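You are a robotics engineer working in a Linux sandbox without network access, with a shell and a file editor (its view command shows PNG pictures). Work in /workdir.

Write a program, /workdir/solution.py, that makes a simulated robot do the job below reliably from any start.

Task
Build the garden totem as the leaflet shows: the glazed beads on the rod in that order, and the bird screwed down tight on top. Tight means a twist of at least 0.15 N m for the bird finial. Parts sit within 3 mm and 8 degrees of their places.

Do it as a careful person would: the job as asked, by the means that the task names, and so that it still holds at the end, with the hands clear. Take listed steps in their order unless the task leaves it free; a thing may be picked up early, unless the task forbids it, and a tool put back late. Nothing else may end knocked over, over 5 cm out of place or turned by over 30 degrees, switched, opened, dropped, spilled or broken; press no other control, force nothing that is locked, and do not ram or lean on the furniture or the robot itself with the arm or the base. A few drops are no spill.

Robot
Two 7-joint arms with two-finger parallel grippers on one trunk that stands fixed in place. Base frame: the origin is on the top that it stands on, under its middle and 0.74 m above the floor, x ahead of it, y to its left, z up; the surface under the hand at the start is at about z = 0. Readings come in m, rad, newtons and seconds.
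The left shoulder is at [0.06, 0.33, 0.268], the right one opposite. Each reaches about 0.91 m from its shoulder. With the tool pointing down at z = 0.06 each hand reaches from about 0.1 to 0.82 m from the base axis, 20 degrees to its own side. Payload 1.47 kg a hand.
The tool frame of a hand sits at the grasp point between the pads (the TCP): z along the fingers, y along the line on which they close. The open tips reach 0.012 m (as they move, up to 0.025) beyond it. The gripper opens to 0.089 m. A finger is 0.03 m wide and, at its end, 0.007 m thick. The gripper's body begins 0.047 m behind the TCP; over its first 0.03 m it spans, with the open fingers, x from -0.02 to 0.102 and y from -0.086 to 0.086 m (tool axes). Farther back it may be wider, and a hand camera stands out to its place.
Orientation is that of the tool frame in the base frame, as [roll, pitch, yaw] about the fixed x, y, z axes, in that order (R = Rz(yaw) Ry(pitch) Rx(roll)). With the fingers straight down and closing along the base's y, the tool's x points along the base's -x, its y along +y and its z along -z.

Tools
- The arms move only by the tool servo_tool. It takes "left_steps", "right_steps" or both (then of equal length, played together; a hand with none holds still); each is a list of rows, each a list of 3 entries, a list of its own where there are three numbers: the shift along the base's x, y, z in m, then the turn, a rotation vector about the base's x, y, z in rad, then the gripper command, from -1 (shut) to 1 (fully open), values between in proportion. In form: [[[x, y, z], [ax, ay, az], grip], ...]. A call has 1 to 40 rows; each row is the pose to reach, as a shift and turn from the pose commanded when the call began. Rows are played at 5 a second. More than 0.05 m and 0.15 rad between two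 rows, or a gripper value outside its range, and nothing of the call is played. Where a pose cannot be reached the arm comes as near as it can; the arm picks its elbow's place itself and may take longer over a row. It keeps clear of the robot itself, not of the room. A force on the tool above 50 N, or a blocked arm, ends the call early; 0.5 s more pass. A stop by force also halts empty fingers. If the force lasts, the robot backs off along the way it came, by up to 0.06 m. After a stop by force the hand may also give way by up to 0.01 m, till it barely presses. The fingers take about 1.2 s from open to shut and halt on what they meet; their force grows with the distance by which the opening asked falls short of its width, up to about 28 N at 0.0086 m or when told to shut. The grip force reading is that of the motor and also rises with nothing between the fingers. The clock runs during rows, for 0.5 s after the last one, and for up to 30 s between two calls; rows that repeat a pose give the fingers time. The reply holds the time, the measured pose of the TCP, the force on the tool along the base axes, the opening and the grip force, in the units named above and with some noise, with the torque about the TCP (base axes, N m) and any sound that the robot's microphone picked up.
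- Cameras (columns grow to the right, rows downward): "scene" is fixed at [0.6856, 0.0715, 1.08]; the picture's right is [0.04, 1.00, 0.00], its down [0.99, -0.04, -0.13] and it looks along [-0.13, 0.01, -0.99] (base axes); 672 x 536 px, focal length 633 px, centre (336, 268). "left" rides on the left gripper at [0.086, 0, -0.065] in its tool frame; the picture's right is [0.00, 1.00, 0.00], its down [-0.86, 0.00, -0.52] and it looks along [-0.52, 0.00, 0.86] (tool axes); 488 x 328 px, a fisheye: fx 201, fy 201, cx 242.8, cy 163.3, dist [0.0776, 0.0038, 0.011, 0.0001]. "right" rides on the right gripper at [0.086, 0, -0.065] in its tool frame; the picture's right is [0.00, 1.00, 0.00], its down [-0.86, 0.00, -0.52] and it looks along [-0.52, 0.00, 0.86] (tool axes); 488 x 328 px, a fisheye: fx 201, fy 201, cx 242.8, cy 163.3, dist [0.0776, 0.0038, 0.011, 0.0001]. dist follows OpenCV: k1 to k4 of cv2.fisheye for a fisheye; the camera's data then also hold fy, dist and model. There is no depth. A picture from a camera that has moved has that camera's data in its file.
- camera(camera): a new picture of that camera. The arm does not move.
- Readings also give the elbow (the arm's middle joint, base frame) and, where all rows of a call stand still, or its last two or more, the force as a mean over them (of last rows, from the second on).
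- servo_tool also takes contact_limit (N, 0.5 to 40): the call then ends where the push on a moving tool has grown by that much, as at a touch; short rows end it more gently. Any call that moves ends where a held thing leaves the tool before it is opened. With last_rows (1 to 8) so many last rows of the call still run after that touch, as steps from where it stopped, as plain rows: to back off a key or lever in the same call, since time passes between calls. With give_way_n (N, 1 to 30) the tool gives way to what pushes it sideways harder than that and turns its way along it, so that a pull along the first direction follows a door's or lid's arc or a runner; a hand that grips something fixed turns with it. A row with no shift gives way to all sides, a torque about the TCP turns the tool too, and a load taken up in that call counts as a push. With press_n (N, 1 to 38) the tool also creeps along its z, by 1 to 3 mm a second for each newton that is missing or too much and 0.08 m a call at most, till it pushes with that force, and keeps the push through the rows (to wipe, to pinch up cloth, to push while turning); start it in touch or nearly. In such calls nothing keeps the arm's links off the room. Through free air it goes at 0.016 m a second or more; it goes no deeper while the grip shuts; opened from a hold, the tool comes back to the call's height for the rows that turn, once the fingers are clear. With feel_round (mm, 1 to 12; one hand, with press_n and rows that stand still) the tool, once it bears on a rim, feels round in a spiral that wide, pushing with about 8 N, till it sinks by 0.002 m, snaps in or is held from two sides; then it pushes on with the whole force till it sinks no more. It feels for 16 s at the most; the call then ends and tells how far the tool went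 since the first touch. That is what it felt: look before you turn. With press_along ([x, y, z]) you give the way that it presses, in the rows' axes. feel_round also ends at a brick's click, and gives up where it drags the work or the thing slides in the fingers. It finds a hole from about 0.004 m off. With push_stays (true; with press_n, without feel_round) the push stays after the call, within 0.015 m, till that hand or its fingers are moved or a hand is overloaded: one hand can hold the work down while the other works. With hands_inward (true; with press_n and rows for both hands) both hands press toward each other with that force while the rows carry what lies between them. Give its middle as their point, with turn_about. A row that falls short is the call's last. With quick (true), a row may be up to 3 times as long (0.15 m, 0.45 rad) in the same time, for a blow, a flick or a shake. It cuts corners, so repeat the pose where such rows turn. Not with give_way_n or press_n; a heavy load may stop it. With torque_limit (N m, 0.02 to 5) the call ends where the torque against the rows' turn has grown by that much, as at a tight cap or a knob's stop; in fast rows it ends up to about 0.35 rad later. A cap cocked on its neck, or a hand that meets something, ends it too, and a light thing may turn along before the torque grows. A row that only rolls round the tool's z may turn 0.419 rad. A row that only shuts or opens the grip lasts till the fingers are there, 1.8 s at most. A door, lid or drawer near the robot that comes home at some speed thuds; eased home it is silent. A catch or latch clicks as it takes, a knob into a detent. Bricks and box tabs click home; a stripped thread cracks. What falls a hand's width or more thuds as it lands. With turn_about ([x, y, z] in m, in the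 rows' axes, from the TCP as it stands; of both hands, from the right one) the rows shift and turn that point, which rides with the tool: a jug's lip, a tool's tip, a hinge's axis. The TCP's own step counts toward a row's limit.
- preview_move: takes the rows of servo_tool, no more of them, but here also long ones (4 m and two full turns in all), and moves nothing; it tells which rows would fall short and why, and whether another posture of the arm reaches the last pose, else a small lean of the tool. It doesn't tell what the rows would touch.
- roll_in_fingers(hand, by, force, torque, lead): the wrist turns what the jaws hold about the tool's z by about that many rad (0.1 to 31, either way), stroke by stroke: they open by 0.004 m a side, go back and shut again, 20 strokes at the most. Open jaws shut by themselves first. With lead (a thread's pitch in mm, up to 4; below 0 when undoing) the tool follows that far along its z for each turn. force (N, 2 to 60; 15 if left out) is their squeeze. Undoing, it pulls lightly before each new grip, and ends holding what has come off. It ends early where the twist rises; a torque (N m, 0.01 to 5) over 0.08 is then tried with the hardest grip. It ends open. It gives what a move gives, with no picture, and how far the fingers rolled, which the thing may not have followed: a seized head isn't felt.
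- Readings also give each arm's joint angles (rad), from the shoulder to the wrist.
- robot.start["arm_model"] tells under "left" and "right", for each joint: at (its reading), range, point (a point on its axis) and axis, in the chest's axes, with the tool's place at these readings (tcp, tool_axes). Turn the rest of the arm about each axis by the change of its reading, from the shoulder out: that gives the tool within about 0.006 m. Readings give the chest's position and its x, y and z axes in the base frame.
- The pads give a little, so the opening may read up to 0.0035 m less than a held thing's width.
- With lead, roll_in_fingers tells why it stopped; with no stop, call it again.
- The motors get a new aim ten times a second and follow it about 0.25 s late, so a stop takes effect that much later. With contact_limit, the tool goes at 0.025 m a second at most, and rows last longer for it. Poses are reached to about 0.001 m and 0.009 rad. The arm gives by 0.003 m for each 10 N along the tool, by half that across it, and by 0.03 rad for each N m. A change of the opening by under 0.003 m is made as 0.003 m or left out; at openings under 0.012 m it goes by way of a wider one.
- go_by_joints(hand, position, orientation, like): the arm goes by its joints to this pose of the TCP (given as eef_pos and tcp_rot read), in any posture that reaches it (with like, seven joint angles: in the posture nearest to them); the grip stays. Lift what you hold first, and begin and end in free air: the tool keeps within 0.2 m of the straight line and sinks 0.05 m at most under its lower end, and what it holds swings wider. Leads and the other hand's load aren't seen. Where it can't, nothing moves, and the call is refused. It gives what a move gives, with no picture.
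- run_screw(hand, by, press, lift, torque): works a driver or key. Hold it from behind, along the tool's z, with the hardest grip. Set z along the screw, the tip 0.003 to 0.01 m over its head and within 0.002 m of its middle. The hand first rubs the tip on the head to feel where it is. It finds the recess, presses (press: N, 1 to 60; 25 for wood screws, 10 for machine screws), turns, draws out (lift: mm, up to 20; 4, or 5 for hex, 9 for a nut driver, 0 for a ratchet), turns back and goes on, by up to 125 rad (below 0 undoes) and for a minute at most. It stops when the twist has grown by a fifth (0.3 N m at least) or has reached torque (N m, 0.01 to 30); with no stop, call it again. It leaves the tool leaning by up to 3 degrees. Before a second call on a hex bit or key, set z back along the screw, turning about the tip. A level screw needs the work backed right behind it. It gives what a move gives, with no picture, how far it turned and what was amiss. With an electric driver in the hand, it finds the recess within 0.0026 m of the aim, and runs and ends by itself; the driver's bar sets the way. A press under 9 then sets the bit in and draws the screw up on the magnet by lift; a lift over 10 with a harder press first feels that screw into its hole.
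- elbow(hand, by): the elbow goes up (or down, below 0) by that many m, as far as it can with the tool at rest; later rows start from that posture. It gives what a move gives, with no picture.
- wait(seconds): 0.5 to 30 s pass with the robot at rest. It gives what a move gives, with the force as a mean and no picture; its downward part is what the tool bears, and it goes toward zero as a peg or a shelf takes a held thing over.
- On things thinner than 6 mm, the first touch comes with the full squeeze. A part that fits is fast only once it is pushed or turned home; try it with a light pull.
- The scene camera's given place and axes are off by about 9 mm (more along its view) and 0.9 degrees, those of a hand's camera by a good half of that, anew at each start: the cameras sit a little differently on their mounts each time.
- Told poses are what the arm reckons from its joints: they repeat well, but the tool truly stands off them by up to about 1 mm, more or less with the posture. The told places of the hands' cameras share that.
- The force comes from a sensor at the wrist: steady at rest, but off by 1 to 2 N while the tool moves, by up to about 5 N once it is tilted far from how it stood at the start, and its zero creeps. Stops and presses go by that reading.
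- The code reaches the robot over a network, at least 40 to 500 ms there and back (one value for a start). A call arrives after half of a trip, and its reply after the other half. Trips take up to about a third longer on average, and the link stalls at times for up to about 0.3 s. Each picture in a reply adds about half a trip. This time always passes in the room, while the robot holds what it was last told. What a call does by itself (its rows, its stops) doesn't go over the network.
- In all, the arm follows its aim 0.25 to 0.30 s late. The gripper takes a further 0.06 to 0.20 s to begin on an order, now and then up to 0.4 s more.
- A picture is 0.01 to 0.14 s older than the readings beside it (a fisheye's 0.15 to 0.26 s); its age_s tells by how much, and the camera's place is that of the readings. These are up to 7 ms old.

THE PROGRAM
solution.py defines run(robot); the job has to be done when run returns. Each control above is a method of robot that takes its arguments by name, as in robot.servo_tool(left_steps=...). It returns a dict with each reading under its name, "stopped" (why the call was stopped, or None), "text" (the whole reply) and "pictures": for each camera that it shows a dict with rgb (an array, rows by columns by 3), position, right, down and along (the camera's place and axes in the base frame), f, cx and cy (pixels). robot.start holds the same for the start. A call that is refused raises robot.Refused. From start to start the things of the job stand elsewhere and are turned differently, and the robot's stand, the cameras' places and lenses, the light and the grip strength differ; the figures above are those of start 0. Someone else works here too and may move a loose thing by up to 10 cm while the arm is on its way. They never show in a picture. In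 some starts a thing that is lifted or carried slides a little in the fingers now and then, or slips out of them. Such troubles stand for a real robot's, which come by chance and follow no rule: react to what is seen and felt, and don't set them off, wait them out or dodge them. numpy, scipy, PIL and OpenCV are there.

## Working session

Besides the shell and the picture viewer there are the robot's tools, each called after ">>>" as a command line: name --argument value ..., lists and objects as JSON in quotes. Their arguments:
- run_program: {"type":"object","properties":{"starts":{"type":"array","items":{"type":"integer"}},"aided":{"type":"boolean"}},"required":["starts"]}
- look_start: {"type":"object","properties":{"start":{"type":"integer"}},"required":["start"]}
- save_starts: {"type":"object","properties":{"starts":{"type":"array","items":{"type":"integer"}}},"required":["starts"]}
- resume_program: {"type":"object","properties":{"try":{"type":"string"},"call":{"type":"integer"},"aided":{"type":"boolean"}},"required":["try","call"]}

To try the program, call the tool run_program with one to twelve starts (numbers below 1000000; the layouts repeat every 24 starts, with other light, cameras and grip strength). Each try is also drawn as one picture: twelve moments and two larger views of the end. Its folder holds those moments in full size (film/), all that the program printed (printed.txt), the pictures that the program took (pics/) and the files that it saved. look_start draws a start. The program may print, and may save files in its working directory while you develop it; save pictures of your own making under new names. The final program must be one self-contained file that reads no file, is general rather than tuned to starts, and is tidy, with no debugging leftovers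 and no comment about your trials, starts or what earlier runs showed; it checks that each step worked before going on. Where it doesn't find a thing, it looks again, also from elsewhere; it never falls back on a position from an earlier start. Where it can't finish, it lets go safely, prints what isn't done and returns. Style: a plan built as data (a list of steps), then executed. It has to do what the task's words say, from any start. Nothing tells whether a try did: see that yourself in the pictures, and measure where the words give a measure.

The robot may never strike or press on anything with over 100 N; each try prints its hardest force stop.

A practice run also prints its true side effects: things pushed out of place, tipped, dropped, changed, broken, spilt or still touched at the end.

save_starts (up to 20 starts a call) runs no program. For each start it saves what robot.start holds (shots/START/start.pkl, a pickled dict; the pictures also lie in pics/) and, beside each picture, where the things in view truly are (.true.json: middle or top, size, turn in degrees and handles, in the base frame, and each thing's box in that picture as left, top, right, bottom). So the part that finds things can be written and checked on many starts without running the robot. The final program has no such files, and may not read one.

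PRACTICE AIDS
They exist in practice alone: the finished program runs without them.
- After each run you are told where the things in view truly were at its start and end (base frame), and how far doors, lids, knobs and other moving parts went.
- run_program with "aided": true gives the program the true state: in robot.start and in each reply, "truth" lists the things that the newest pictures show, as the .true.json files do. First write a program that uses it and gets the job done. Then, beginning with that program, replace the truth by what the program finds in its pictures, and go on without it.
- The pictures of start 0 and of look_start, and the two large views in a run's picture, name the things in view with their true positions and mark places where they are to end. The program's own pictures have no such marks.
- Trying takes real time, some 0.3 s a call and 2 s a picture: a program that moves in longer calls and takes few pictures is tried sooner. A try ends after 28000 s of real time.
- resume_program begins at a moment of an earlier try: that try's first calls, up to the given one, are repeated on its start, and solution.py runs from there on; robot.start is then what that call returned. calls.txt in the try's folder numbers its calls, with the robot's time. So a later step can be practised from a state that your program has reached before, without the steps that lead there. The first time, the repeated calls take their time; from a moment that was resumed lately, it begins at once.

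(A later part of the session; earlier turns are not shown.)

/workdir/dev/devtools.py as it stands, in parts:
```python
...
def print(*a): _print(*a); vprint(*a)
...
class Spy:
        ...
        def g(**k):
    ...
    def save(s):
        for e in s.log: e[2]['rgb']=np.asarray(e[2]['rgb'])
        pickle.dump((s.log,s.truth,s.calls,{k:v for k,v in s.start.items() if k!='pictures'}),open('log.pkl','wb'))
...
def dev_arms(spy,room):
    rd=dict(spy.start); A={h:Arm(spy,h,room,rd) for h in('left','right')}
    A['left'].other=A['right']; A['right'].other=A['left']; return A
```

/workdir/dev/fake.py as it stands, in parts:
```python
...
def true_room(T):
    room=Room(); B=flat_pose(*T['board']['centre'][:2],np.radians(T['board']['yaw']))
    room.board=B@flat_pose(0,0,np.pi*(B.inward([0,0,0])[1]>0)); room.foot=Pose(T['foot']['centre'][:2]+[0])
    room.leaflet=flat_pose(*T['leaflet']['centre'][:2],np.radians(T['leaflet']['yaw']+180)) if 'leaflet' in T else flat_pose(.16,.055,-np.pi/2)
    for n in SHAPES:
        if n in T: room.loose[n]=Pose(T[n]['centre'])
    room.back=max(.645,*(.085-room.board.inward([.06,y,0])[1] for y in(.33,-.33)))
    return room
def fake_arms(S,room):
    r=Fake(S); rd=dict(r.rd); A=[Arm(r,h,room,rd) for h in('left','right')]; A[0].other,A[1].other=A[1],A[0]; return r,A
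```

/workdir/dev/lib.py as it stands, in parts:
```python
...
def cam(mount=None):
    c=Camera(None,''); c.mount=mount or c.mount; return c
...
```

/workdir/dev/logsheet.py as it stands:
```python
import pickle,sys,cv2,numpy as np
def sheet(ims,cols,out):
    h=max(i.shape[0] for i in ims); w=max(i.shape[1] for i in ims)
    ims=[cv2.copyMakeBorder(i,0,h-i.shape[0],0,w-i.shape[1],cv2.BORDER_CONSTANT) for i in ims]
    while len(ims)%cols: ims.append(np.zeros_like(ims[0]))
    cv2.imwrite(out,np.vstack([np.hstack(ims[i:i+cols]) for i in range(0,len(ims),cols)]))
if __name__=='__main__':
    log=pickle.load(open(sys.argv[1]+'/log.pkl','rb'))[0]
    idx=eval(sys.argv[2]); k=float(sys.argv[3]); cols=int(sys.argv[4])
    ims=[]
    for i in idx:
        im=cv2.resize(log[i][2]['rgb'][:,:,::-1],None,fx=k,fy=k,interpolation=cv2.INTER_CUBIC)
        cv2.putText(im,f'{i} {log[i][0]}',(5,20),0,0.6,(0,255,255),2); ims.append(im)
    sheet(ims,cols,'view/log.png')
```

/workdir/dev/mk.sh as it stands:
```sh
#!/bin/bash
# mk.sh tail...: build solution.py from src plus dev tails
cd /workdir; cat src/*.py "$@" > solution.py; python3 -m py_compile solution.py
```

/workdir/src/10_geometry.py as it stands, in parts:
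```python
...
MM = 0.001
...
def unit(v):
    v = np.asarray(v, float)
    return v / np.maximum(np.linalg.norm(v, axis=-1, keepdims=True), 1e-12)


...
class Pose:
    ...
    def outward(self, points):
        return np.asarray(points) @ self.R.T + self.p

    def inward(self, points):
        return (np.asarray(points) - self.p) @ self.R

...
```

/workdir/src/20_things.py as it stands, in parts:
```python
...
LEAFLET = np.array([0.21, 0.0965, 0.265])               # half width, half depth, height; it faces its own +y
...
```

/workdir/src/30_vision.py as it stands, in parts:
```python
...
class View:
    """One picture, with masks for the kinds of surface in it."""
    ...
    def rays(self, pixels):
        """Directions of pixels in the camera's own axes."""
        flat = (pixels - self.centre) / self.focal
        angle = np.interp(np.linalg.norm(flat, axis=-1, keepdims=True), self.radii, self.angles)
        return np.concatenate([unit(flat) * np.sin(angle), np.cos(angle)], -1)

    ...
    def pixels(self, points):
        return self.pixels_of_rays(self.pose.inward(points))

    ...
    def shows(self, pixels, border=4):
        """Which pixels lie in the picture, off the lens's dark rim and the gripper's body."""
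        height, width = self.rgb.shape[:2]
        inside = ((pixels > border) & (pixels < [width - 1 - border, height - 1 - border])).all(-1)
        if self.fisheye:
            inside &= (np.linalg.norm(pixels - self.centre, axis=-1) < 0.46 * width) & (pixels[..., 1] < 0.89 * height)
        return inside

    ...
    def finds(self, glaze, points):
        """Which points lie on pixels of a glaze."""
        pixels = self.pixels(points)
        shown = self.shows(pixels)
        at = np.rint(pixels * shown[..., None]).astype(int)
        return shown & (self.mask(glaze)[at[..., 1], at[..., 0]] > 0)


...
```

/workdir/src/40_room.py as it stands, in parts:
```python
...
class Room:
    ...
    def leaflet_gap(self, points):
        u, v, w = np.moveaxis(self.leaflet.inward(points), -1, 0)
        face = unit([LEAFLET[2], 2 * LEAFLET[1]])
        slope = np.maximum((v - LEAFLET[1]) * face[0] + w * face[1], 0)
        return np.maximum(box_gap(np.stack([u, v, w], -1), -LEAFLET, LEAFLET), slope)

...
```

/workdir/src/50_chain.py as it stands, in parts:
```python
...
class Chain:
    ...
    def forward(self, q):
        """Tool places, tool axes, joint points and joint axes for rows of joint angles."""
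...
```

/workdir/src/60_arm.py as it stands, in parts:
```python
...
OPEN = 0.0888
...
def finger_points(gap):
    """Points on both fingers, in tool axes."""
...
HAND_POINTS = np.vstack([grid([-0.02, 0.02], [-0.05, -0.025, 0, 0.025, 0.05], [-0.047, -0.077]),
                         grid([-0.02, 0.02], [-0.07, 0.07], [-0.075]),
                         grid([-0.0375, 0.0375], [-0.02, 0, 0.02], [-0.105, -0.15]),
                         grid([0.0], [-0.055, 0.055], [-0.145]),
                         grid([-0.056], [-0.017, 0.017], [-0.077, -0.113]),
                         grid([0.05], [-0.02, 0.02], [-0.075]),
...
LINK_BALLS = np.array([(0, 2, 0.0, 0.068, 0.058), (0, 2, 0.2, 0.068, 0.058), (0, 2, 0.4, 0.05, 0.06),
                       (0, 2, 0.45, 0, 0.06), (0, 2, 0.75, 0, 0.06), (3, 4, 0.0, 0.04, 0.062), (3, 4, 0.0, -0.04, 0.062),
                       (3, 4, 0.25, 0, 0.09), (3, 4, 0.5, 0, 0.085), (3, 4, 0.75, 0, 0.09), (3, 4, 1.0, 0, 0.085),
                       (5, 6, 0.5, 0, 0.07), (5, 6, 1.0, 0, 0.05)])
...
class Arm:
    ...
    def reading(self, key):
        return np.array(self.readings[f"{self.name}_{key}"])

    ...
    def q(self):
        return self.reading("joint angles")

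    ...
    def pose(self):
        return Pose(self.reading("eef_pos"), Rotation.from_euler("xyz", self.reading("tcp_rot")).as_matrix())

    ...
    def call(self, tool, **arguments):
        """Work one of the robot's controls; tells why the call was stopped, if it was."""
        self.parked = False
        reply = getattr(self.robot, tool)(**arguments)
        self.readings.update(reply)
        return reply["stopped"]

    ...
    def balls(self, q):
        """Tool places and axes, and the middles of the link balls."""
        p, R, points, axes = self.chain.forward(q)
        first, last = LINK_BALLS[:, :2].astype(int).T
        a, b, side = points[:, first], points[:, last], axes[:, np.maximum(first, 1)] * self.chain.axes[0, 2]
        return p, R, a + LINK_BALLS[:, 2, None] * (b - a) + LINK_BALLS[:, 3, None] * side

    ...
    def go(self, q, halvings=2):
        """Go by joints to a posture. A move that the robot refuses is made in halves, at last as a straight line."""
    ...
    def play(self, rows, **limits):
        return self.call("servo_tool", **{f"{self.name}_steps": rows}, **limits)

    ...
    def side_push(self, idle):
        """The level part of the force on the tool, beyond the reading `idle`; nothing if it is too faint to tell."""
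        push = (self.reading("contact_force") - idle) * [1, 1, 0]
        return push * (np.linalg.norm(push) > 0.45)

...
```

View /workdir/runs/019_start3/film.png

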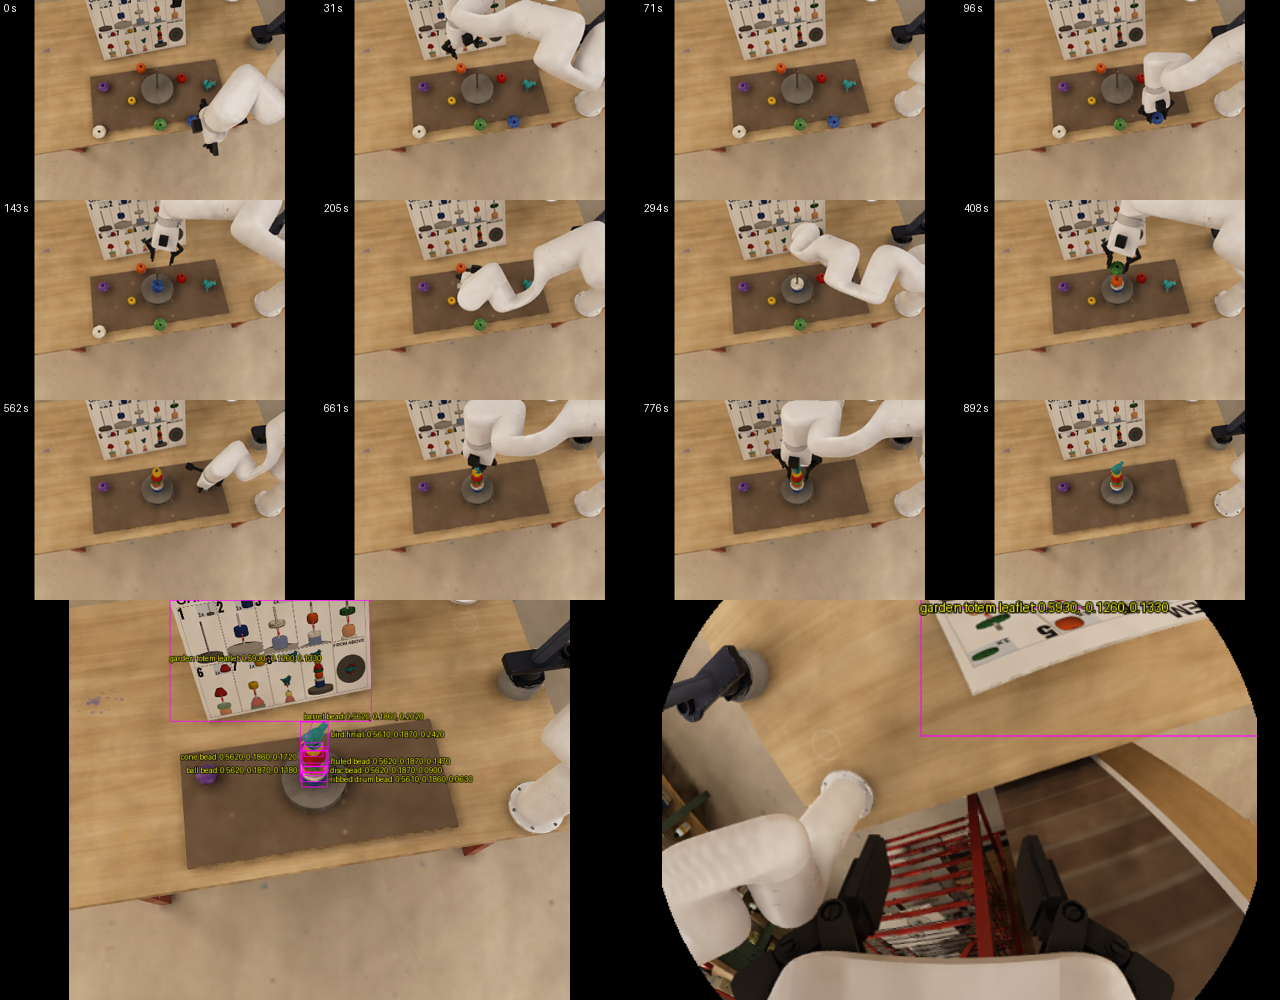

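```bash
cd /workdir && cat > dev/t2.py <<'E'
import sys; exec(open('dev/lib.py').read()); exec(open('dev/fake.py').read())
log,T,calls,S=pickle.load(open(f'/workdir/runs/{sys.argv[1]}/log.pkl','rb'))
room=true_room(log[5][4]); r,A=fake_arms(S,room); room.leaflet_doubt=0
print(log[5][4]['leaflet'])
prev={}
for n,name,k,rep in calls:
    if name=='camera': continue
    h=k.get('hand') or ('left' if 'left_steps' in k else 'right'); a=A[h=='right']; q=np.array(rep[h+'_joint angles'])
    qs=np.linspace(prev.get(h,q),q,15); prev[h]=q
    p,R,b=a.balls(qs); g=room.leaflet_gap(b)-LINK_BALLS[:,4]
    pts=p[:,None]+np.vstack([HAND_POINTS,finger_points(rep[h+'_finger_gap'])])@R.transpose(0,2,1); gh=room.leaflet_gap(pts)
    if min(g.min(),gh.min())<float(sys.argv[2]): print(n,name,h,'links %.0f (ball %d)'%(g.min()*1e3,g.min(0).argmin()),'hand %.0f (pt %d)'%(gh.min()*1e3,gh.min(0).argmin()))
E
python3 dev/t2.py 019_start3 0.03; cat dev/exp_peck.py | head -30
```

```text
{'name': 'garden totem leaflet', 'centre': [0.591, -0.125, 0.133], 'size': [0.42, 0.193, 0.265], 'yaw': -177.0, 'tilt': 0, 'foot_top_z': [0.0, 0.265]}
def run(robot):
    import pickle
    spy=Spy(robot); log,T,calls,S=pickle.load(open('/workdir/runs/014_start3/log.pkl','rb'))
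    spy.start=dict(S,**robot.start); spy.start['arm_model']=S['arm_model']
    room=true_room(T); arm=dev_arms(spy,room)['left']; arm.grip=-1.0
    arm.view(); name=max((n for n in SHAPES if n in spy.truth),key=lambda n:spy.truth[n]['centre'][2])
    off=np.array(spy.truth[name]['centre'])-arm.pose.p; R=arm.pose.R
    foot=np.array(spy.truth['foot']['centre'])
    hover=Pose(np.r_[foot[:2],ROD_TOP+SHAPES[name].height/2+.012]-off,R); print(name,hover.p)
    across=R[:,1]; along=np.cross(UP,across)
    def peck(start,depth,**k):
        arm.slide(Pose([*arm.pose.p[:2],max(start.p[2],arm.pose.p[2])],R),start); 
        if np.linalg.norm((arm.pose.p-start.p)[:2])>.0006: arm.slide(start)
        p0=arm.pose.p; f0=arm.reading('contact_force')
        st=arm.shift(-depth*UP,step=.001,**k); return p0,arm.pose.p,arm.reading('contact_force')-f0,st
    arm.slide(hover)
    _,p,f,st=peck(hover.shifted(.008*across),.02,contact_limit=3); top=p[2]; print('top %.1f'%((top-hover.p[2]+.012)*1e3),f)
    loc=lambda p:np.round([(p-hover.p)@along*1e3,(p-hover.p)@across*1e3],1)
    for opts in (dict(contact_limit=3),dict(contact_limit=5,give_way_n=1)):
        print(opts)
        for a,b in [(0,0),(0,1.2),(0,2.4),(0,3.6),(0,-1.2),(0,-2.4),(0,-3.6),(1.2,0),(2.4,0),(3.6,0),(-1.2,0),(-2.4,0),(-3.6,0)]:
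            start=Pose(np.r_[(hover.p+(a*along+b*across)*MM)[:2],top+.003],R)
            p0,p,f,st=peck(start,.011,**opts)
            print(loc(p0),loc(p),'sunk %.1f'%((top-p[2])*1e3),np.round([f@along,f@across,f[2]],1),bool(st))
        arm.slide(Pose([*arm.pose.p[:2],top+.004],R)); arm.view(); print(spy.truth[name]['centre']-arm.pose.p-off,spy.truth[name].get('tilt'),spy.truth['foot']['centre'])
```

```bash
cd /workdir && python3 dev/t2.py 019_start3 0.055 | awk '$1>340 || NR==1'; ls runs/019_start3/film; python3 - <<'E'
import pickle
log,T,calls,S=pickle.load(open('/workdir/runs/019_start3/log.pkl','rb'))
for i in (60,61,62,63,64,65,66): print(i,log[i][0],log[i][4]['leaflet'])
E
```

```text
{'name': 'garden totem leaflet', 'centre': [0.591, -0.125, 0.133], 'size': [0.42, 0.193, 0.265], 'yaw': -177.0, 'tilt': 0, 'foot_top_z': [0.0, 0.265]}
356 go_by_joints right links 36 (ball 11) hand 52 (pt 41)
357 go_by_joints right links 36 (ball 11) hand 52 (pt 41)
436 servo_tool right links 54 (ball 10) hand 66 (pt 41)
437 go_by_joints right links 36 (ball 10) hand 66 (pt 39)
438 go_by_joints right links 50 (ball 11) hand 64 (pt 56)
00_0s.png
01_31s.png
02_71s.png
03_96s.png
04_143s.png
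05_205s.png
06_294s.png
07_408s.png
08_562s.png
09_661s.png
10_776s.png
11_892s.png
60 locate bird {'name': 'garden totem leaflet', 'centre': [0.591, -0.125, 0.133], 'size': [0.42, 0.193, 0.265], 'yaw': -177.0, 'tilt': 0, 'foot_top_z': [0.0, 0.265]}
61 locate bird {'name': 'garden totem leaflet', 'centre': [0.591, -0.125, 0.133], 'size': [0.42, 0.193, 0.265], 'yaw': -177.0, 'tilt': 0, 'foot_top_z': [0.0, 0.265]}
62 locate bird {'name': 'garden totem leaflet', 'centre': [0.591, -0.125, 0.133], 'size': [0.42, 0.193, 0.265], 'yaw': -177.0, 'tilt': 0, 'foot_top_z': [0.0, 0.265]}
63 take bird {'name': 'garden totem leaflet', 'centre': [0.591, -0.125, 0.133], 'size': [0.42, 0.193, 0.265], 'yaw': -177.0, 'tilt': 0, 'foot_top_z': [0.0, 0.265]}
64 set_on_rod bird {'name': 'garden totem leaflet', 'centre': [0.591, -0.125, 0.133], 'size': [0.42, 0.193, 0.265], 'yaw': -177.0, 'tilt': 0, 'foot_top_z': [0.0, 0.265]}
65 confirm bird {'name': 'garden totem leaflet', 'centre': [0.593, -0.126, 0.133], 'size': [0.42, 0.193, 0.265], 'yaw': -176.0, 'tilt': 0, 'foot_top_z': [0.0, 0.265]}
66 confirm bird {'name': 'garden totem leaflet', 'centre': [0.593, -0.126, 0.133], 'size': [0.42, 0.193, 0.265], 'yaw': -176.0, 'tilt': 0, 'foot_top_z': [0.0, 0.265]}
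```

View /workdir/runs/019_start3/film/10_776s.png

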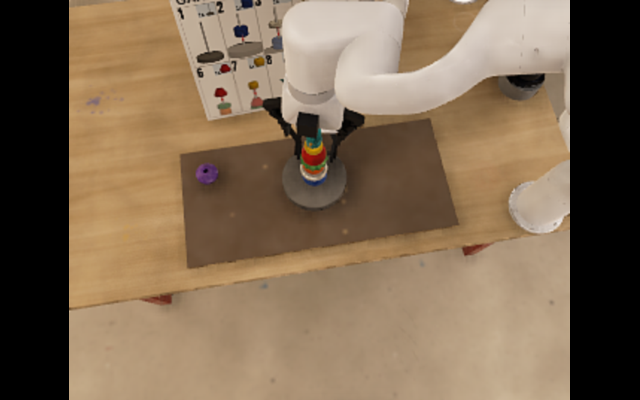

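```bash
cd /workdir && cat > dev/exp_leaf.py <<'E'
def run(robot):
    spy=Spy(robot); log,T,calls,S=pickle.load(open('/workdir/runs/019_start3/log.pkl','rb'))
    spy.start=dict(S,**robot.start); spy.start['arm_model']=S['arm_model']
    room=true_room(T); arm=dev_arms(spy,room)['right']
    spy.camera(camera='scene')
    def show(t): print(t,[(spy.truth[n]['centre'][:2],spy.truth[n]['yaw']) for n in('leaflet','foot')],spy.fresh,arm.pose.p,arm.reading('contact_force'))
    show('start')
    C={c[0]:c for c in calls}
    for n in range(356,361):
        arm.call(C[n][1],**C[n][2]); show(n)
    arm.grip=2*.07/OPEN-1
    idle=np.array(C[359][3]['right_contact_force']); push=np.zeros(3)
    for _ in range(4):
        arm.play([[(0.3*MM*push).tolist(),[0,0,0],arm.grip]]*6,press_n=10,press_along=[0,0,-1],push_stays=True)
        push=arm.side_push(idle); show('press')
    arm.call('wait',seconds=20); show('wait')
    for n in range(435,439):
        arm.call(C[n][1],**C[n][2]); show(n)
E
dev/mk.sh dev/devtools.py dev/exp_leaf.py
```

```text
(no output)
```

>>> resume_program --try "019_start3" --call 355 --aided true

```text
start 3: the program ran to its end; ended at 731 s after 15 calls; force stops 0; side effects: totem bird is still touched; picture: runs/020_start3/film.png
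truly, at the start (base frame, m): ribbed drum bead middle [0.426, 0.362, 0.026], turned -92.0 degrees; disc bead middle [0.842, 0.341, 0.02], turned 107.0 degrees; ball bead middle [0.62, 0.07, 0.032], turned -81.0 degrees; fluted bead middle [0.574, 0.351, 0.019], turned -117.0 degrees; cone bead middle [0.437, 0.146, 0.029], turned 162.0 degrees; barrel bead middle [0.684, 0.223, 0.025], turned -160.0 degrees; bird finial middle [0.319, 0.201, 0.026], turned -130.0 degrees; garden totem leaflet middle [0.591, -0.125, 0.133], turned -177.0 degrees; totem foot middle [0.56, 0.185, 0.12], turned -180.0 degrees; totem ware board middle [0.56, 0.205, 0.006], turned -180.0 degrees
truly, at the end (base frame, m): ribbed drum bead middle [0.56, 0.184, 0.063], turned -128.0 degrees; disc bead middle [0.561, 0.185, 0.09], turned 58.0 degrees; ball bead middle [0.561, 0.185, 0.118], turned 114.0 degrees; fluted bead middle [0.56, 0.185, 0.147], turned -165.0 degrees; cone bead middle [0.56, 0.185, 0.173], turned 162.0 degrees; barrel bead middle [0.561, 0.184, 0.202], turned -176.0 degrees; bird finial middle [0.564, 0.19, 0.255], turned 59.0 degrees; totem foot middle [0.56, 0.185, 0.12], turned 180.0 degrees; totem ware board middle [0.56, 0.205, 0.006], turned 180.0 degrees; lozenge bead middle [0.805, 0.135, 0.029], turned 180.0 degrees; garden totem leaflet middle [0.593, -0.125, 0.133], turned -176.0 degrees
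start [([0.591, -0.125], -177.0), ([0.56, 0.185], 180.0)] True [ 0.3496 -0.2521  0.3801] [ 0.3  0.4 -0.6]
356 [([0.591, -0.125], -177.0), ([0.56, 0.185], 180.0)] True [ 0.4965 -0.026   0.2465] [-0.3 -0.1 -0.2]
357 [([0.593, -0.125], -177.0), ([0.56, 0.185], 180.0)] True [0.5301 0.0717 0.1401] [ 0.1  0.2 -0.3]
358 [([0.593, -0.125], -177.0), ([0.56, 0.185], 180.0)] True [0.5302 0.0709 0.1399] [-0.2  0.4 -0.7]
359 [([0.593, -0.125], -177.0), ([0.56, 0.185], 180.0)] True [0.5472 0.1356 0.0763] [-0.1  0.  -0.4]
360 [([0.593, -0.125], -177.0), ([0.56, 0.185], 180.0)] True [0.5481 0.1353 0.063 ] [-0.7  0.1  0.4]
press [([0.593, -0.125], -177.0), ([0.56, 0.185], 180.0)] True [0.5475 0.1367 0.0629] [-3.3 -1.9  9.2]
press [([0.593, -0.125], -177.0), ([0.56, 0.185], -180.0)] True [0.5474 0.1367 0.0628] [-1.7 -0.8  9.7]
press [([0.593, -0.125], -177.0), ([0.56, 0.185], -180.0)] True [0.5474 0.1367 0.0628] [-1.6 -0.7  9.8]
press [([0.593, -0.125], -177.0), ([0.56, 0.185], -180.0)] True [0.5479 0.1373 0.0628] [-0.3  0.4 10. ]
wait [([0.593, -0.125], -177.0), ([0.56, 0.185], -180.0)] True [0.5476 0.1372 0.0627] [0.7 1.5 9.7]
435 [([0.593, -0.125], -177.0), ([0.56, 0.185], -180.0)] True [0.5476 0.1372 0.0627] [0.5 1.5 9.6]
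436 [([0.593, -0.125], -177.0), ([0.56, 0.185], 180.0)] True [0.5249 0.068  0.1306] [-0.4  0.4 -0.8]
437 [([0.593, -0.125], -176.0), ([0.56, 0.185], 180.0)] True [ 0.3843 -0.0267  0.2653] [-0.5  0.7 -0.5]
438 [([0.593, -0.125], -176.0), ([0.56, 0.185], 180.0)] True [ 0.3499 -0.2526  0.3798] [ 0.2  0.2 -0.7]
```

```bash
cd /workdir && cat > dev/exp_arm.py <<'E'
def run(robot):
    spy=Spy(robot); log,T,calls,S=pickle.load(open('/workdir/runs/019_start3/log.pkl','rb'))
    spy.start=dict(S,**robot.start); spy.start['arm_model']=S['arm_model']
    room=true_room(T); arm=dev_arms(spy,room)['right']
    C={c[0]:c for c in calls}
    arm.call(C[356][1],**C[356][2]); spy.camera(camera='scene')
    q0=arm.q; q1=np.array(C[357][2]['like'])
    for s in np.linspace(0,1,9)[1:]:
        arm.go(q0+s*(q1-q0)); spy.camera(camera='scene'); print(s,spy.truth['leaflet']['centre'],spy.truth['leaflet']['yaw'],arm.q.round(2))
    spy.save()
E
dev/mk.sh dev/devtools.py dev/exp_arm.py; python3 - <<'E'
import pickle,numpy as np
np.set_printoptions(precision=3,suppress=True)
log,T,calls,S=pickle.load(open('/workdir/runs/019_start3/log.pkl','rb'))
m=S['arm_model']['right']; P=np.array(m['point']); A=np.array(m['axis']); tcp=np.array(m['tcp']); R=np.array(m['tool_axes']).T
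print((P-tcp)@R); print(A@R)
E
```

```text
[[ 0.401 -0.286  0.083]
 [ 0.401 -0.286  0.083]
 [ 0.387 -0.279 -0.21 ]
 [ 0.345 -0.248 -0.207]
 [ 0.062 -0.045 -0.247]
 [ 0.062 -0.045 -0.247]
 [ 0.     0.    -0.15 ]]
[[-0.     0.    -1.   ]
 [ 0.464  0.886 -0.   ]
 [-0.046  0.024 -0.999]
 [ 0.585  0.811 -0.007]
 [-0.806  0.582  0.11 ]
 [ 0.586  0.81  -0.   ]
 [-0.    -0.     1.   ]]
```

>>> resume_program --try "019_start3" --call 355 --aided true

```text
start 3: the program ran to its end; ended at 691 s after 18 calls; force stops 0; side effects: totem bird is still touched; picture: runs/021_start3/film.png
truly, at the start (base frame, m): ribbed drum bead middle [0.426, 0.362, 0.026], turned -92.0 degrees; disc bead middle [0.842, 0.341, 0.02], turned 107.0 degrees; ball bead middle [0.62, 0.07, 0.032], turned -81.0 degrees; fluted bead middle [0.574, 0.351, 0.019], turned -117.0 degrees; cone bead middle [0.437, 0.146, 0.029], turned 162.0 degrees; barrel bead middle [0.684, 0.223, 0.025], turned -160.0 degrees; bird finial middle [0.319, 0.201, 0.026], turned -130.0 degrees; garden totem leaflet middle [0.591, -0.125, 0.133], turned -177.0 degrees; totem foot middle [0.56, 0.185, 0.12], turned -180.0 degrees; totem ware board middle [0.56, 0.205, 0.006], turned -180.0 degrees
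truly, at the end (base frame, m): ribbed drum bead middle [0.56, 0.184, 0.063], turned -128.0 degrees; disc bead middle [0.561, 0.185, 0.09], turned 58.0 degrees; ball bead middle [0.561, 0.185, 0.118], turned 114.0 degrees; fluted bead middle [0.56, 0.185, 0.147], turned -165.0 degrees; cone bead middle [0.56, 0.185, 0.173], turned 162.0 degrees; barrel bead middle [0.561, 0.184, 0.202], turned -176.0 degrees; bird finial middle [0.564, 0.19, 0.255], turned 59.0 degrees; totem foot middle [0.56, 0.185, 0.12], turned 180.0 degrees; totem ware board middle [0.56, 0.205, 0.006], turned -180.0 degrees; garden totem leaflet middle [0.604, -0.128, 0.133], turned -175.0 degrees; lozenge bead middle [0.805, 0.135, 0.029], turned -180.0 degrees
0.125 [0.591, -0.125, 0.133] -177.0 [ 0.06 -0.08  0.47  2.43  2.39  0.61 -2.84]
0.25 [0.591, -0.125, 0.133] -177.0 [ 0.06 -0.02  0.47  2.38  2.32  0.62 -2.77]
0.375 [0.591, -0.125, 0.133] -177.0 [ 0.33  0.05  0.2   2.33  2.23  0.64 -2.68]
0.5 [0.591, -0.125, 0.133] -177.0 [ 0.33  0.12  0.21  2.27  2.15  0.63 -2.6 ]
0.625 [0.592, -0.125, 0.133] -176.0 [ 0.5   0.18  0.05  2.22  2.07  0.64 -2.52]
0.75 [0.604, -0.128, 0.133] -175.0 [ 0.6   0.25 -0.05  2.16  1.98  0.66 -2.42]
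0.875 [0.604, -0.128, 0.133] -175.0 [ 0.67  0.31 -0.11  2.11  1.9   0.66 -2.34]
1.0 [0.604, -0.128, 0.133] -175.0 [ 0.79  0.38 -0.23  2.06  1.81  0.68 -2.25]
```

```bash
cd /workdir && cat > dev/t3.py <<'E'
import sys; exec(open('dev/lib.py').read()); exec(open('dev/fake.py').read())
log,T,calls,S=pickle.load(open('/workdir/runs/021_start3/log.pkl','rb'))
log0=pickle.load(open('/workdir/runs/019_start3/log.pkl','rb'))[0]
room=true_room(log0[5][4]); r,A=fake_arms(S,room); room.leaflet_doubt=0; a=A[1]
L=[e for e in log if e[1]=='scene']
ims=[]
for k,(tag,c,p,rd,T) in enumerate(L):
    q=np.array(rd['right_joint angles'])[None]; P,R,b=a.balls(q)
    print(k,((room.leaflet_gap(b)-LINK_BALLS[:,4])*1e3).round()[0],a.chain.forward(q)[2][0,[2,3,4,6]].round(2).tolist())
    if k in(len(L)-9,len(L)-3):
        v=View(p,cam()); im=cv2.resize(v.rgb[:,:,::-1],None,fx=1.5,fy=1.5,interpolation=cv2.INTER_CUBIC)
        for c,rad in zip(b[0],LINK_BALLS[:,4]):
            px=v.pixels(c)*1.5; cv2.circle(im,tuple(px.round().astype(int).tolist()),int(1.5*rad*v.focal[0]/v.pose.inward(c)[2]),(0,0,255),1)
        h=LEAFLET; cs=room.leaflet.outward([[-h[0],h[1],0],[h[0],h[1],0],[h[0],-h[1],h[2]],[-h[0],-h[1],h[2]]])
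        cv2.polylines(im,[(v.pixels(cs)*1.5).round().astype(np.int32)],True,(255,0,0),1)
        ims.append(im[:650,:700])
sheet(ims,2,'view/t.png')
E
python3 dev/t3.py
```

```text
0 [273. 287. 309. 324. 373. 395. 381. 274. 198. 113.  42.  36.  41.] [[0.02, -0.33, 0.56], [0.06, -0.31, 0.56], [0.33, -0.17, 0.38], [0.4, -0.14, 0.29]]
1 [274. 284. 303. 316. 362. 381. 366. 261. 185. 102.  40.  42.  48.] [[0.04, -0.33, 0.56], [0.08, -0.31, 0.56], [0.34, -0.16, 0.38], [0.42, -0.13, 0.29]]
2 [274. 281. 296. 309. 350. 366. 350. 246. 172.  90.  42.  45.  53.] [[0.05, -0.33, 0.56], [0.1, -0.3, 0.56], [0.36, -0.15, 0.37], [0.43, -0.12, 0.28]]
3 [292. 295. 301. 300. 338. 351. 334. 231. 157.  77.  43.  47.  55.] [[0.07, -0.33, 0.56], [0.12, -0.3, 0.56], [0.37, -0.15, 0.37], [0.44, -0.11, 0.27]]
4 [292. 291. 294. 292. 325. 334. 316. 214. 142.  63.  47.  50.  59.] [[0.09, -0.32, 0.56], [0.14, -0.29, 0.55], [0.38, -0.14, 0.36], [0.46, -0.09, 0.27]]
5 [303. 299. 295. 285. 314. 321. 302. 201. 130.  52.  50.  54.  62.] [[0.11, -0.31, 0.56], [0.15, -0.28, 0.55], [0.4, -0.13, 0.35], [0.47, -0.08, 0.26]]
6 [309. 301. 293. 277. 301. 304. 285. 186. 113.  47.  49.  52.  61.] [[0.12, -0.29, 0.55], [0.16, -0.26, 0.54], [0.41, -0.12, 0.34], [0.48, -0.07, 0.24]]
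7 [313. 303. 290. 269. 290. 290. 270. 172. 100.  52.  54.  56.  63.] [[0.13, -0.27, 0.55], [0.17, -0.25, 0.53], [0.42, -0.1, 0.32], [0.49, -0.06, 0.23]]
8 [320. 308. 291. 264. 282. 278. 258. 159.  87.  58.  58.  59.  66.] [[0.14, -0.25, 0.54], [0.18, -0.23, 0.52], [0.43, -0.09, 0.31], [0.5, -0.05, 0.22]]
```

View /workdir/view/t.png

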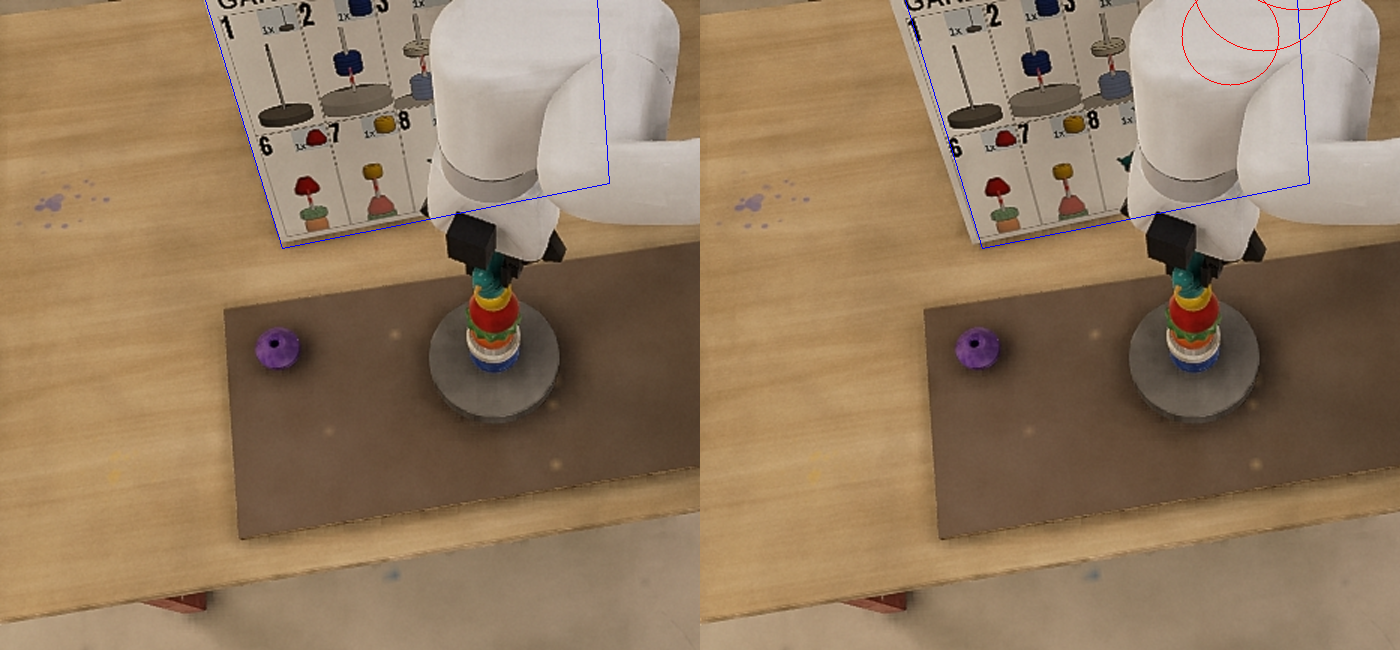

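```bash
cd /workdir && cat > dev/t4.py <<'E'
import sys; exec(open('dev/lib.py').read()); exec(open('dev/fake.py').read())
cands=[]
for run in('019_start3','019_start1','019_start104','019_start119','019_start103'):
    log,T,calls,S=pickle.load(open(f'/workdir/runs/{run}/log.pkl','rb'))
    room=true_room(log[8][4])
    for i,(tag,c,p,rd,T) in enumerate(log):
        if c=='scene': continue
        pos=np.array(p['position']); l=room.leaflet.inward(pos); v=None
        side=abs(unit(l-[0,0,.13])[0])
        if side>.55:
            v=View(p,cam()); h=LEAFLET; k=np.sign(l[0])
            cs=room.leaflet.outward([[k*h[0],h[1],0],[k*h[0],-h[1],h[2]],[k*h[0],-h[1],0]])
            if v.shows(v.pixels(cs)).all(): cands.append((side,run,i,v,room.leaflet))
cands.sort(key=lambda c:-c[0]); ims=[]
for side,run,i,v,L in cands[:4]:
    print(side,run,i); h=LEAFLET; im=cv2.resize(v.rgb[:,:,::-1],None,fx=1.5,fy=1.5,interpolation=cv2.INTER_CUBIC)
    cs=L.outward([[-h[0],h[1],0],[h[0],h[1],0],[h[0],-h[1],h[2]],[-h[0],-h[1],h[2]],[-h[0],h[1],0]])
    pts=np.vstack([np.linspace(a,b,20) for a,b in zip(cs,cs[1:])])
    for q in v.pixels(pts)*1.5: cv2.circle(im,tuple(q.round().astype(int).tolist()),1,(255,0,0),-1)
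    ims.append(im)
sheet(ims,2,'view/t.png')
E
python3 dev/t4.py
```

```text
0.7971699817772969 019_start1 67
0.7393419004897303 019_start1 68
0.583644926422552 019_start119 16
0.5782819165073828 019_start3 1
```

View /workdir/view/t.png

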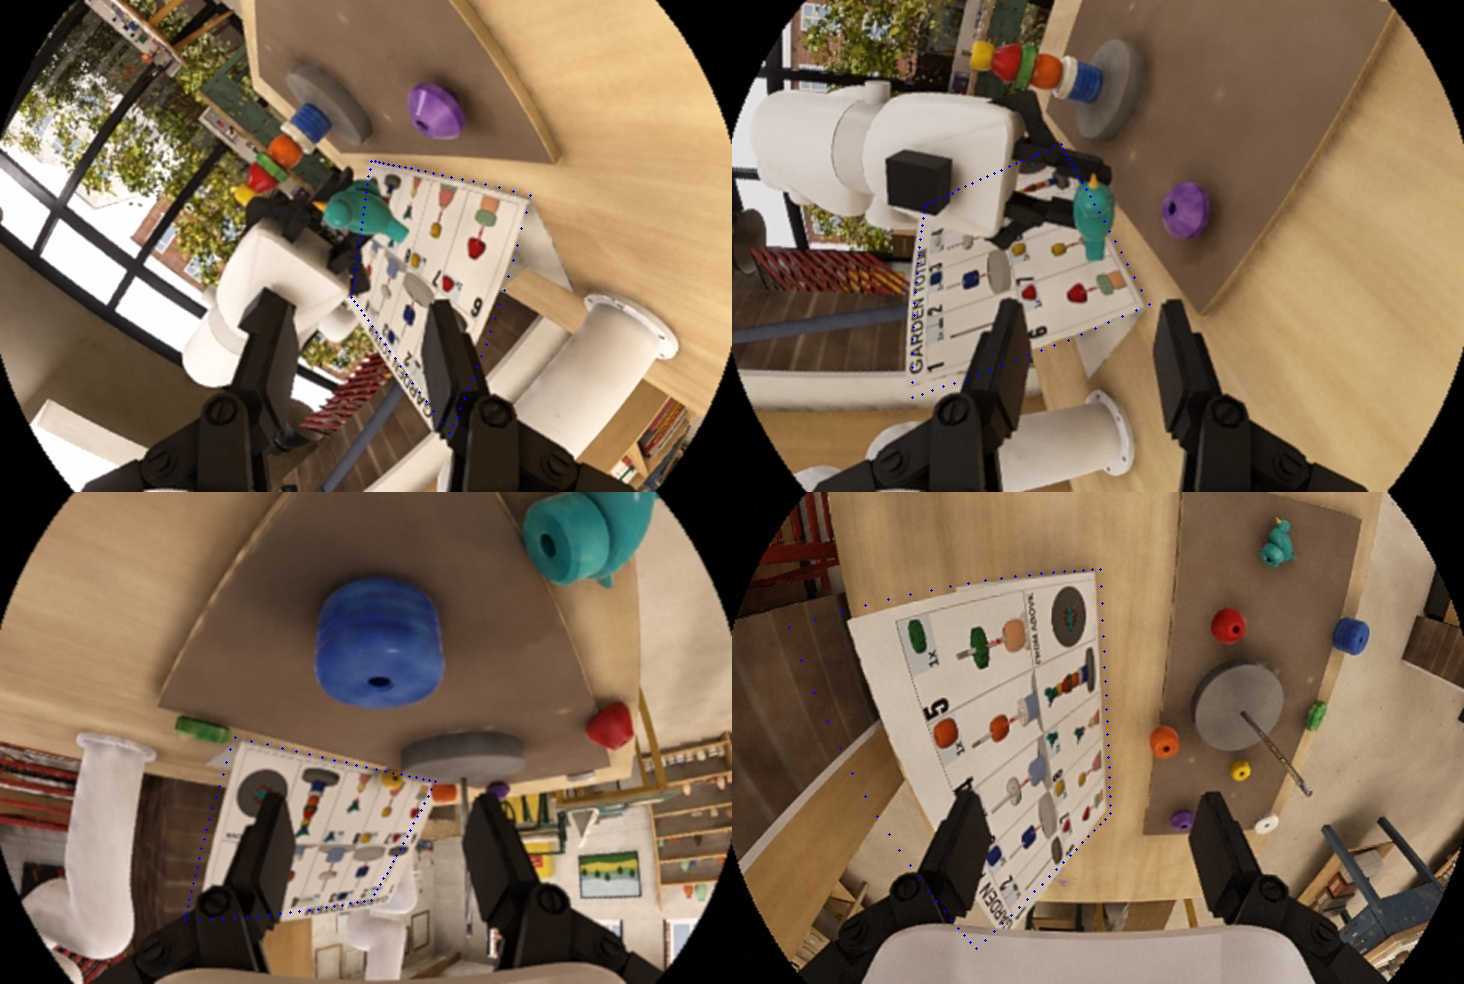

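```bash
cd /workdir && cat > dev/t5.py <<'E'
import sys; exec(open('dev/lib.py').read()); exec(open('dev/fake.py').read())
V=[]
for run in('019_start3','019_start1','019_start104','019_start119','019_start103'):
    log,T,calls,S=pickle.load(open(f'/workdir/runs/{run}/log.pkl','rb'))
    room=true_room(log[8][4])
    V+=[(View(e[2],cam()),room.leaflet) for e in log[:45] if e[1]!='scene']
s=np.linspace(-.19,.19,20)
def score(v,z,d):
    t=0
    for view,L in V:
        P=L.outward(np.c_[s,np.full(20,v),np.full(20,z)]); n=L.R@d*.005
        t+=(view.finds('white',P-n)&~view.finds('white',P+n)).sum()
    return t
d=unit([0,-.5,.86])
for z in(.255,.26,.265,.27): print(z,[(round(v,3),score(v,z,d)) for v in np.arange(-.1,-.02,.01)])
for z in(0,.005): print(z,[(round(v,3),score(v,z,-d)) for v in np.arange(.08,.11,.005)])
E
python3 dev/t5.py | sed 's/np.float64//g;s/np.int64//g;s/[()]//g'
```

```text
0.255 [-0.1, 106, -0.09, 102, -0.08, 117, -0.07, 121, -0.06, 111, -0.05, 112, -0.04, 96, -0.03, 118]
0.26 [-0.1, 153, -0.09, 149, -0.08, 139, -0.07, 160, -0.06, 159, -0.05, 141, -0.04, 146, -0.03, 185]
0.265 [-0.1, 193, -0.09, 219, -0.08, 234, -0.07, 211, -0.06, 223, -0.05, 260, -0.04, 267, -0.03, 225]
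0.27 [-0.1, 149, -0.09, 168, -0.08, 209, -0.07, 260, -0.06, 282, -0.05, 242, -0.04, 206, -0.03, 180]
0 [0.08, 727, 0.085, 1192, 0.09, 1446, 0.095, 1310, 0.1, 945, 0.105, 357]
0.005 [0.08, 279, 0.085, 700, 0.09, 1152, 0.095, 1413, 0.1, 1462, 0.105, 920]
```

```bash
cd /workdir && cat > dev/t5.py <<'E'
import sys; exec(open('dev/lib.py').read()); exec(open('dev/fake.py').read())
def ray(run,i,px):
    log=pickle.load(open(f'/workdir/runs/{run}/log.pkl','rb'))[0]; L=true_room(log[8][4]).leaflet
    v=View(log[i][2],cam()); e=L.inward(v.pose.p); d=v.rays(np.array(px)/1.5)@v.pose.R.T@L.R
    print(run,i,'z=.265:',(e+d*(.265-e[2])/d[2]).round(3)*1e3,'u=+-.21',[(e+d*(u-e[0])/d[0]).round(3)*1e3 for u in(-.21,.21)])
ray('019_start3',1,(116,128)); ray('019_start1',68,(175,384)); ray('019_start1',68,(180,215)); ray('019_start119',16,(203,428))
ray('019_start96',27,(308*1.5,106*1.5))
E
python3 dev/t5.py
```

```text
019_start3 1 z=.265: [-204.  -46.  265.] u=+-.21 [array([-210.,   98.,  417.]), array([   210., -10385., -10682.])]
019_start1 68 z=.265: [216. -38. 265.] u=+-.21 [array([ -210., -1033.,   373.]), array([210., -52., 267.])]
019_start1 68 z=.265: [ 36.  65. 265.] u=+-.21 [array([-210., -125.,  294.]), array([210., 200., 245.])]
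019_start119 16 z=.265: [-180.  -94.  265.] u=+-.21 [array([-210.,   22.,  233.]), array([  210., -1586.,   683.])]
019_start96 27 z=.265: [165.   5. 265.] u=+-.21 [array([-210.,  446.,  405.]), array([210., -48., 248.])]
```

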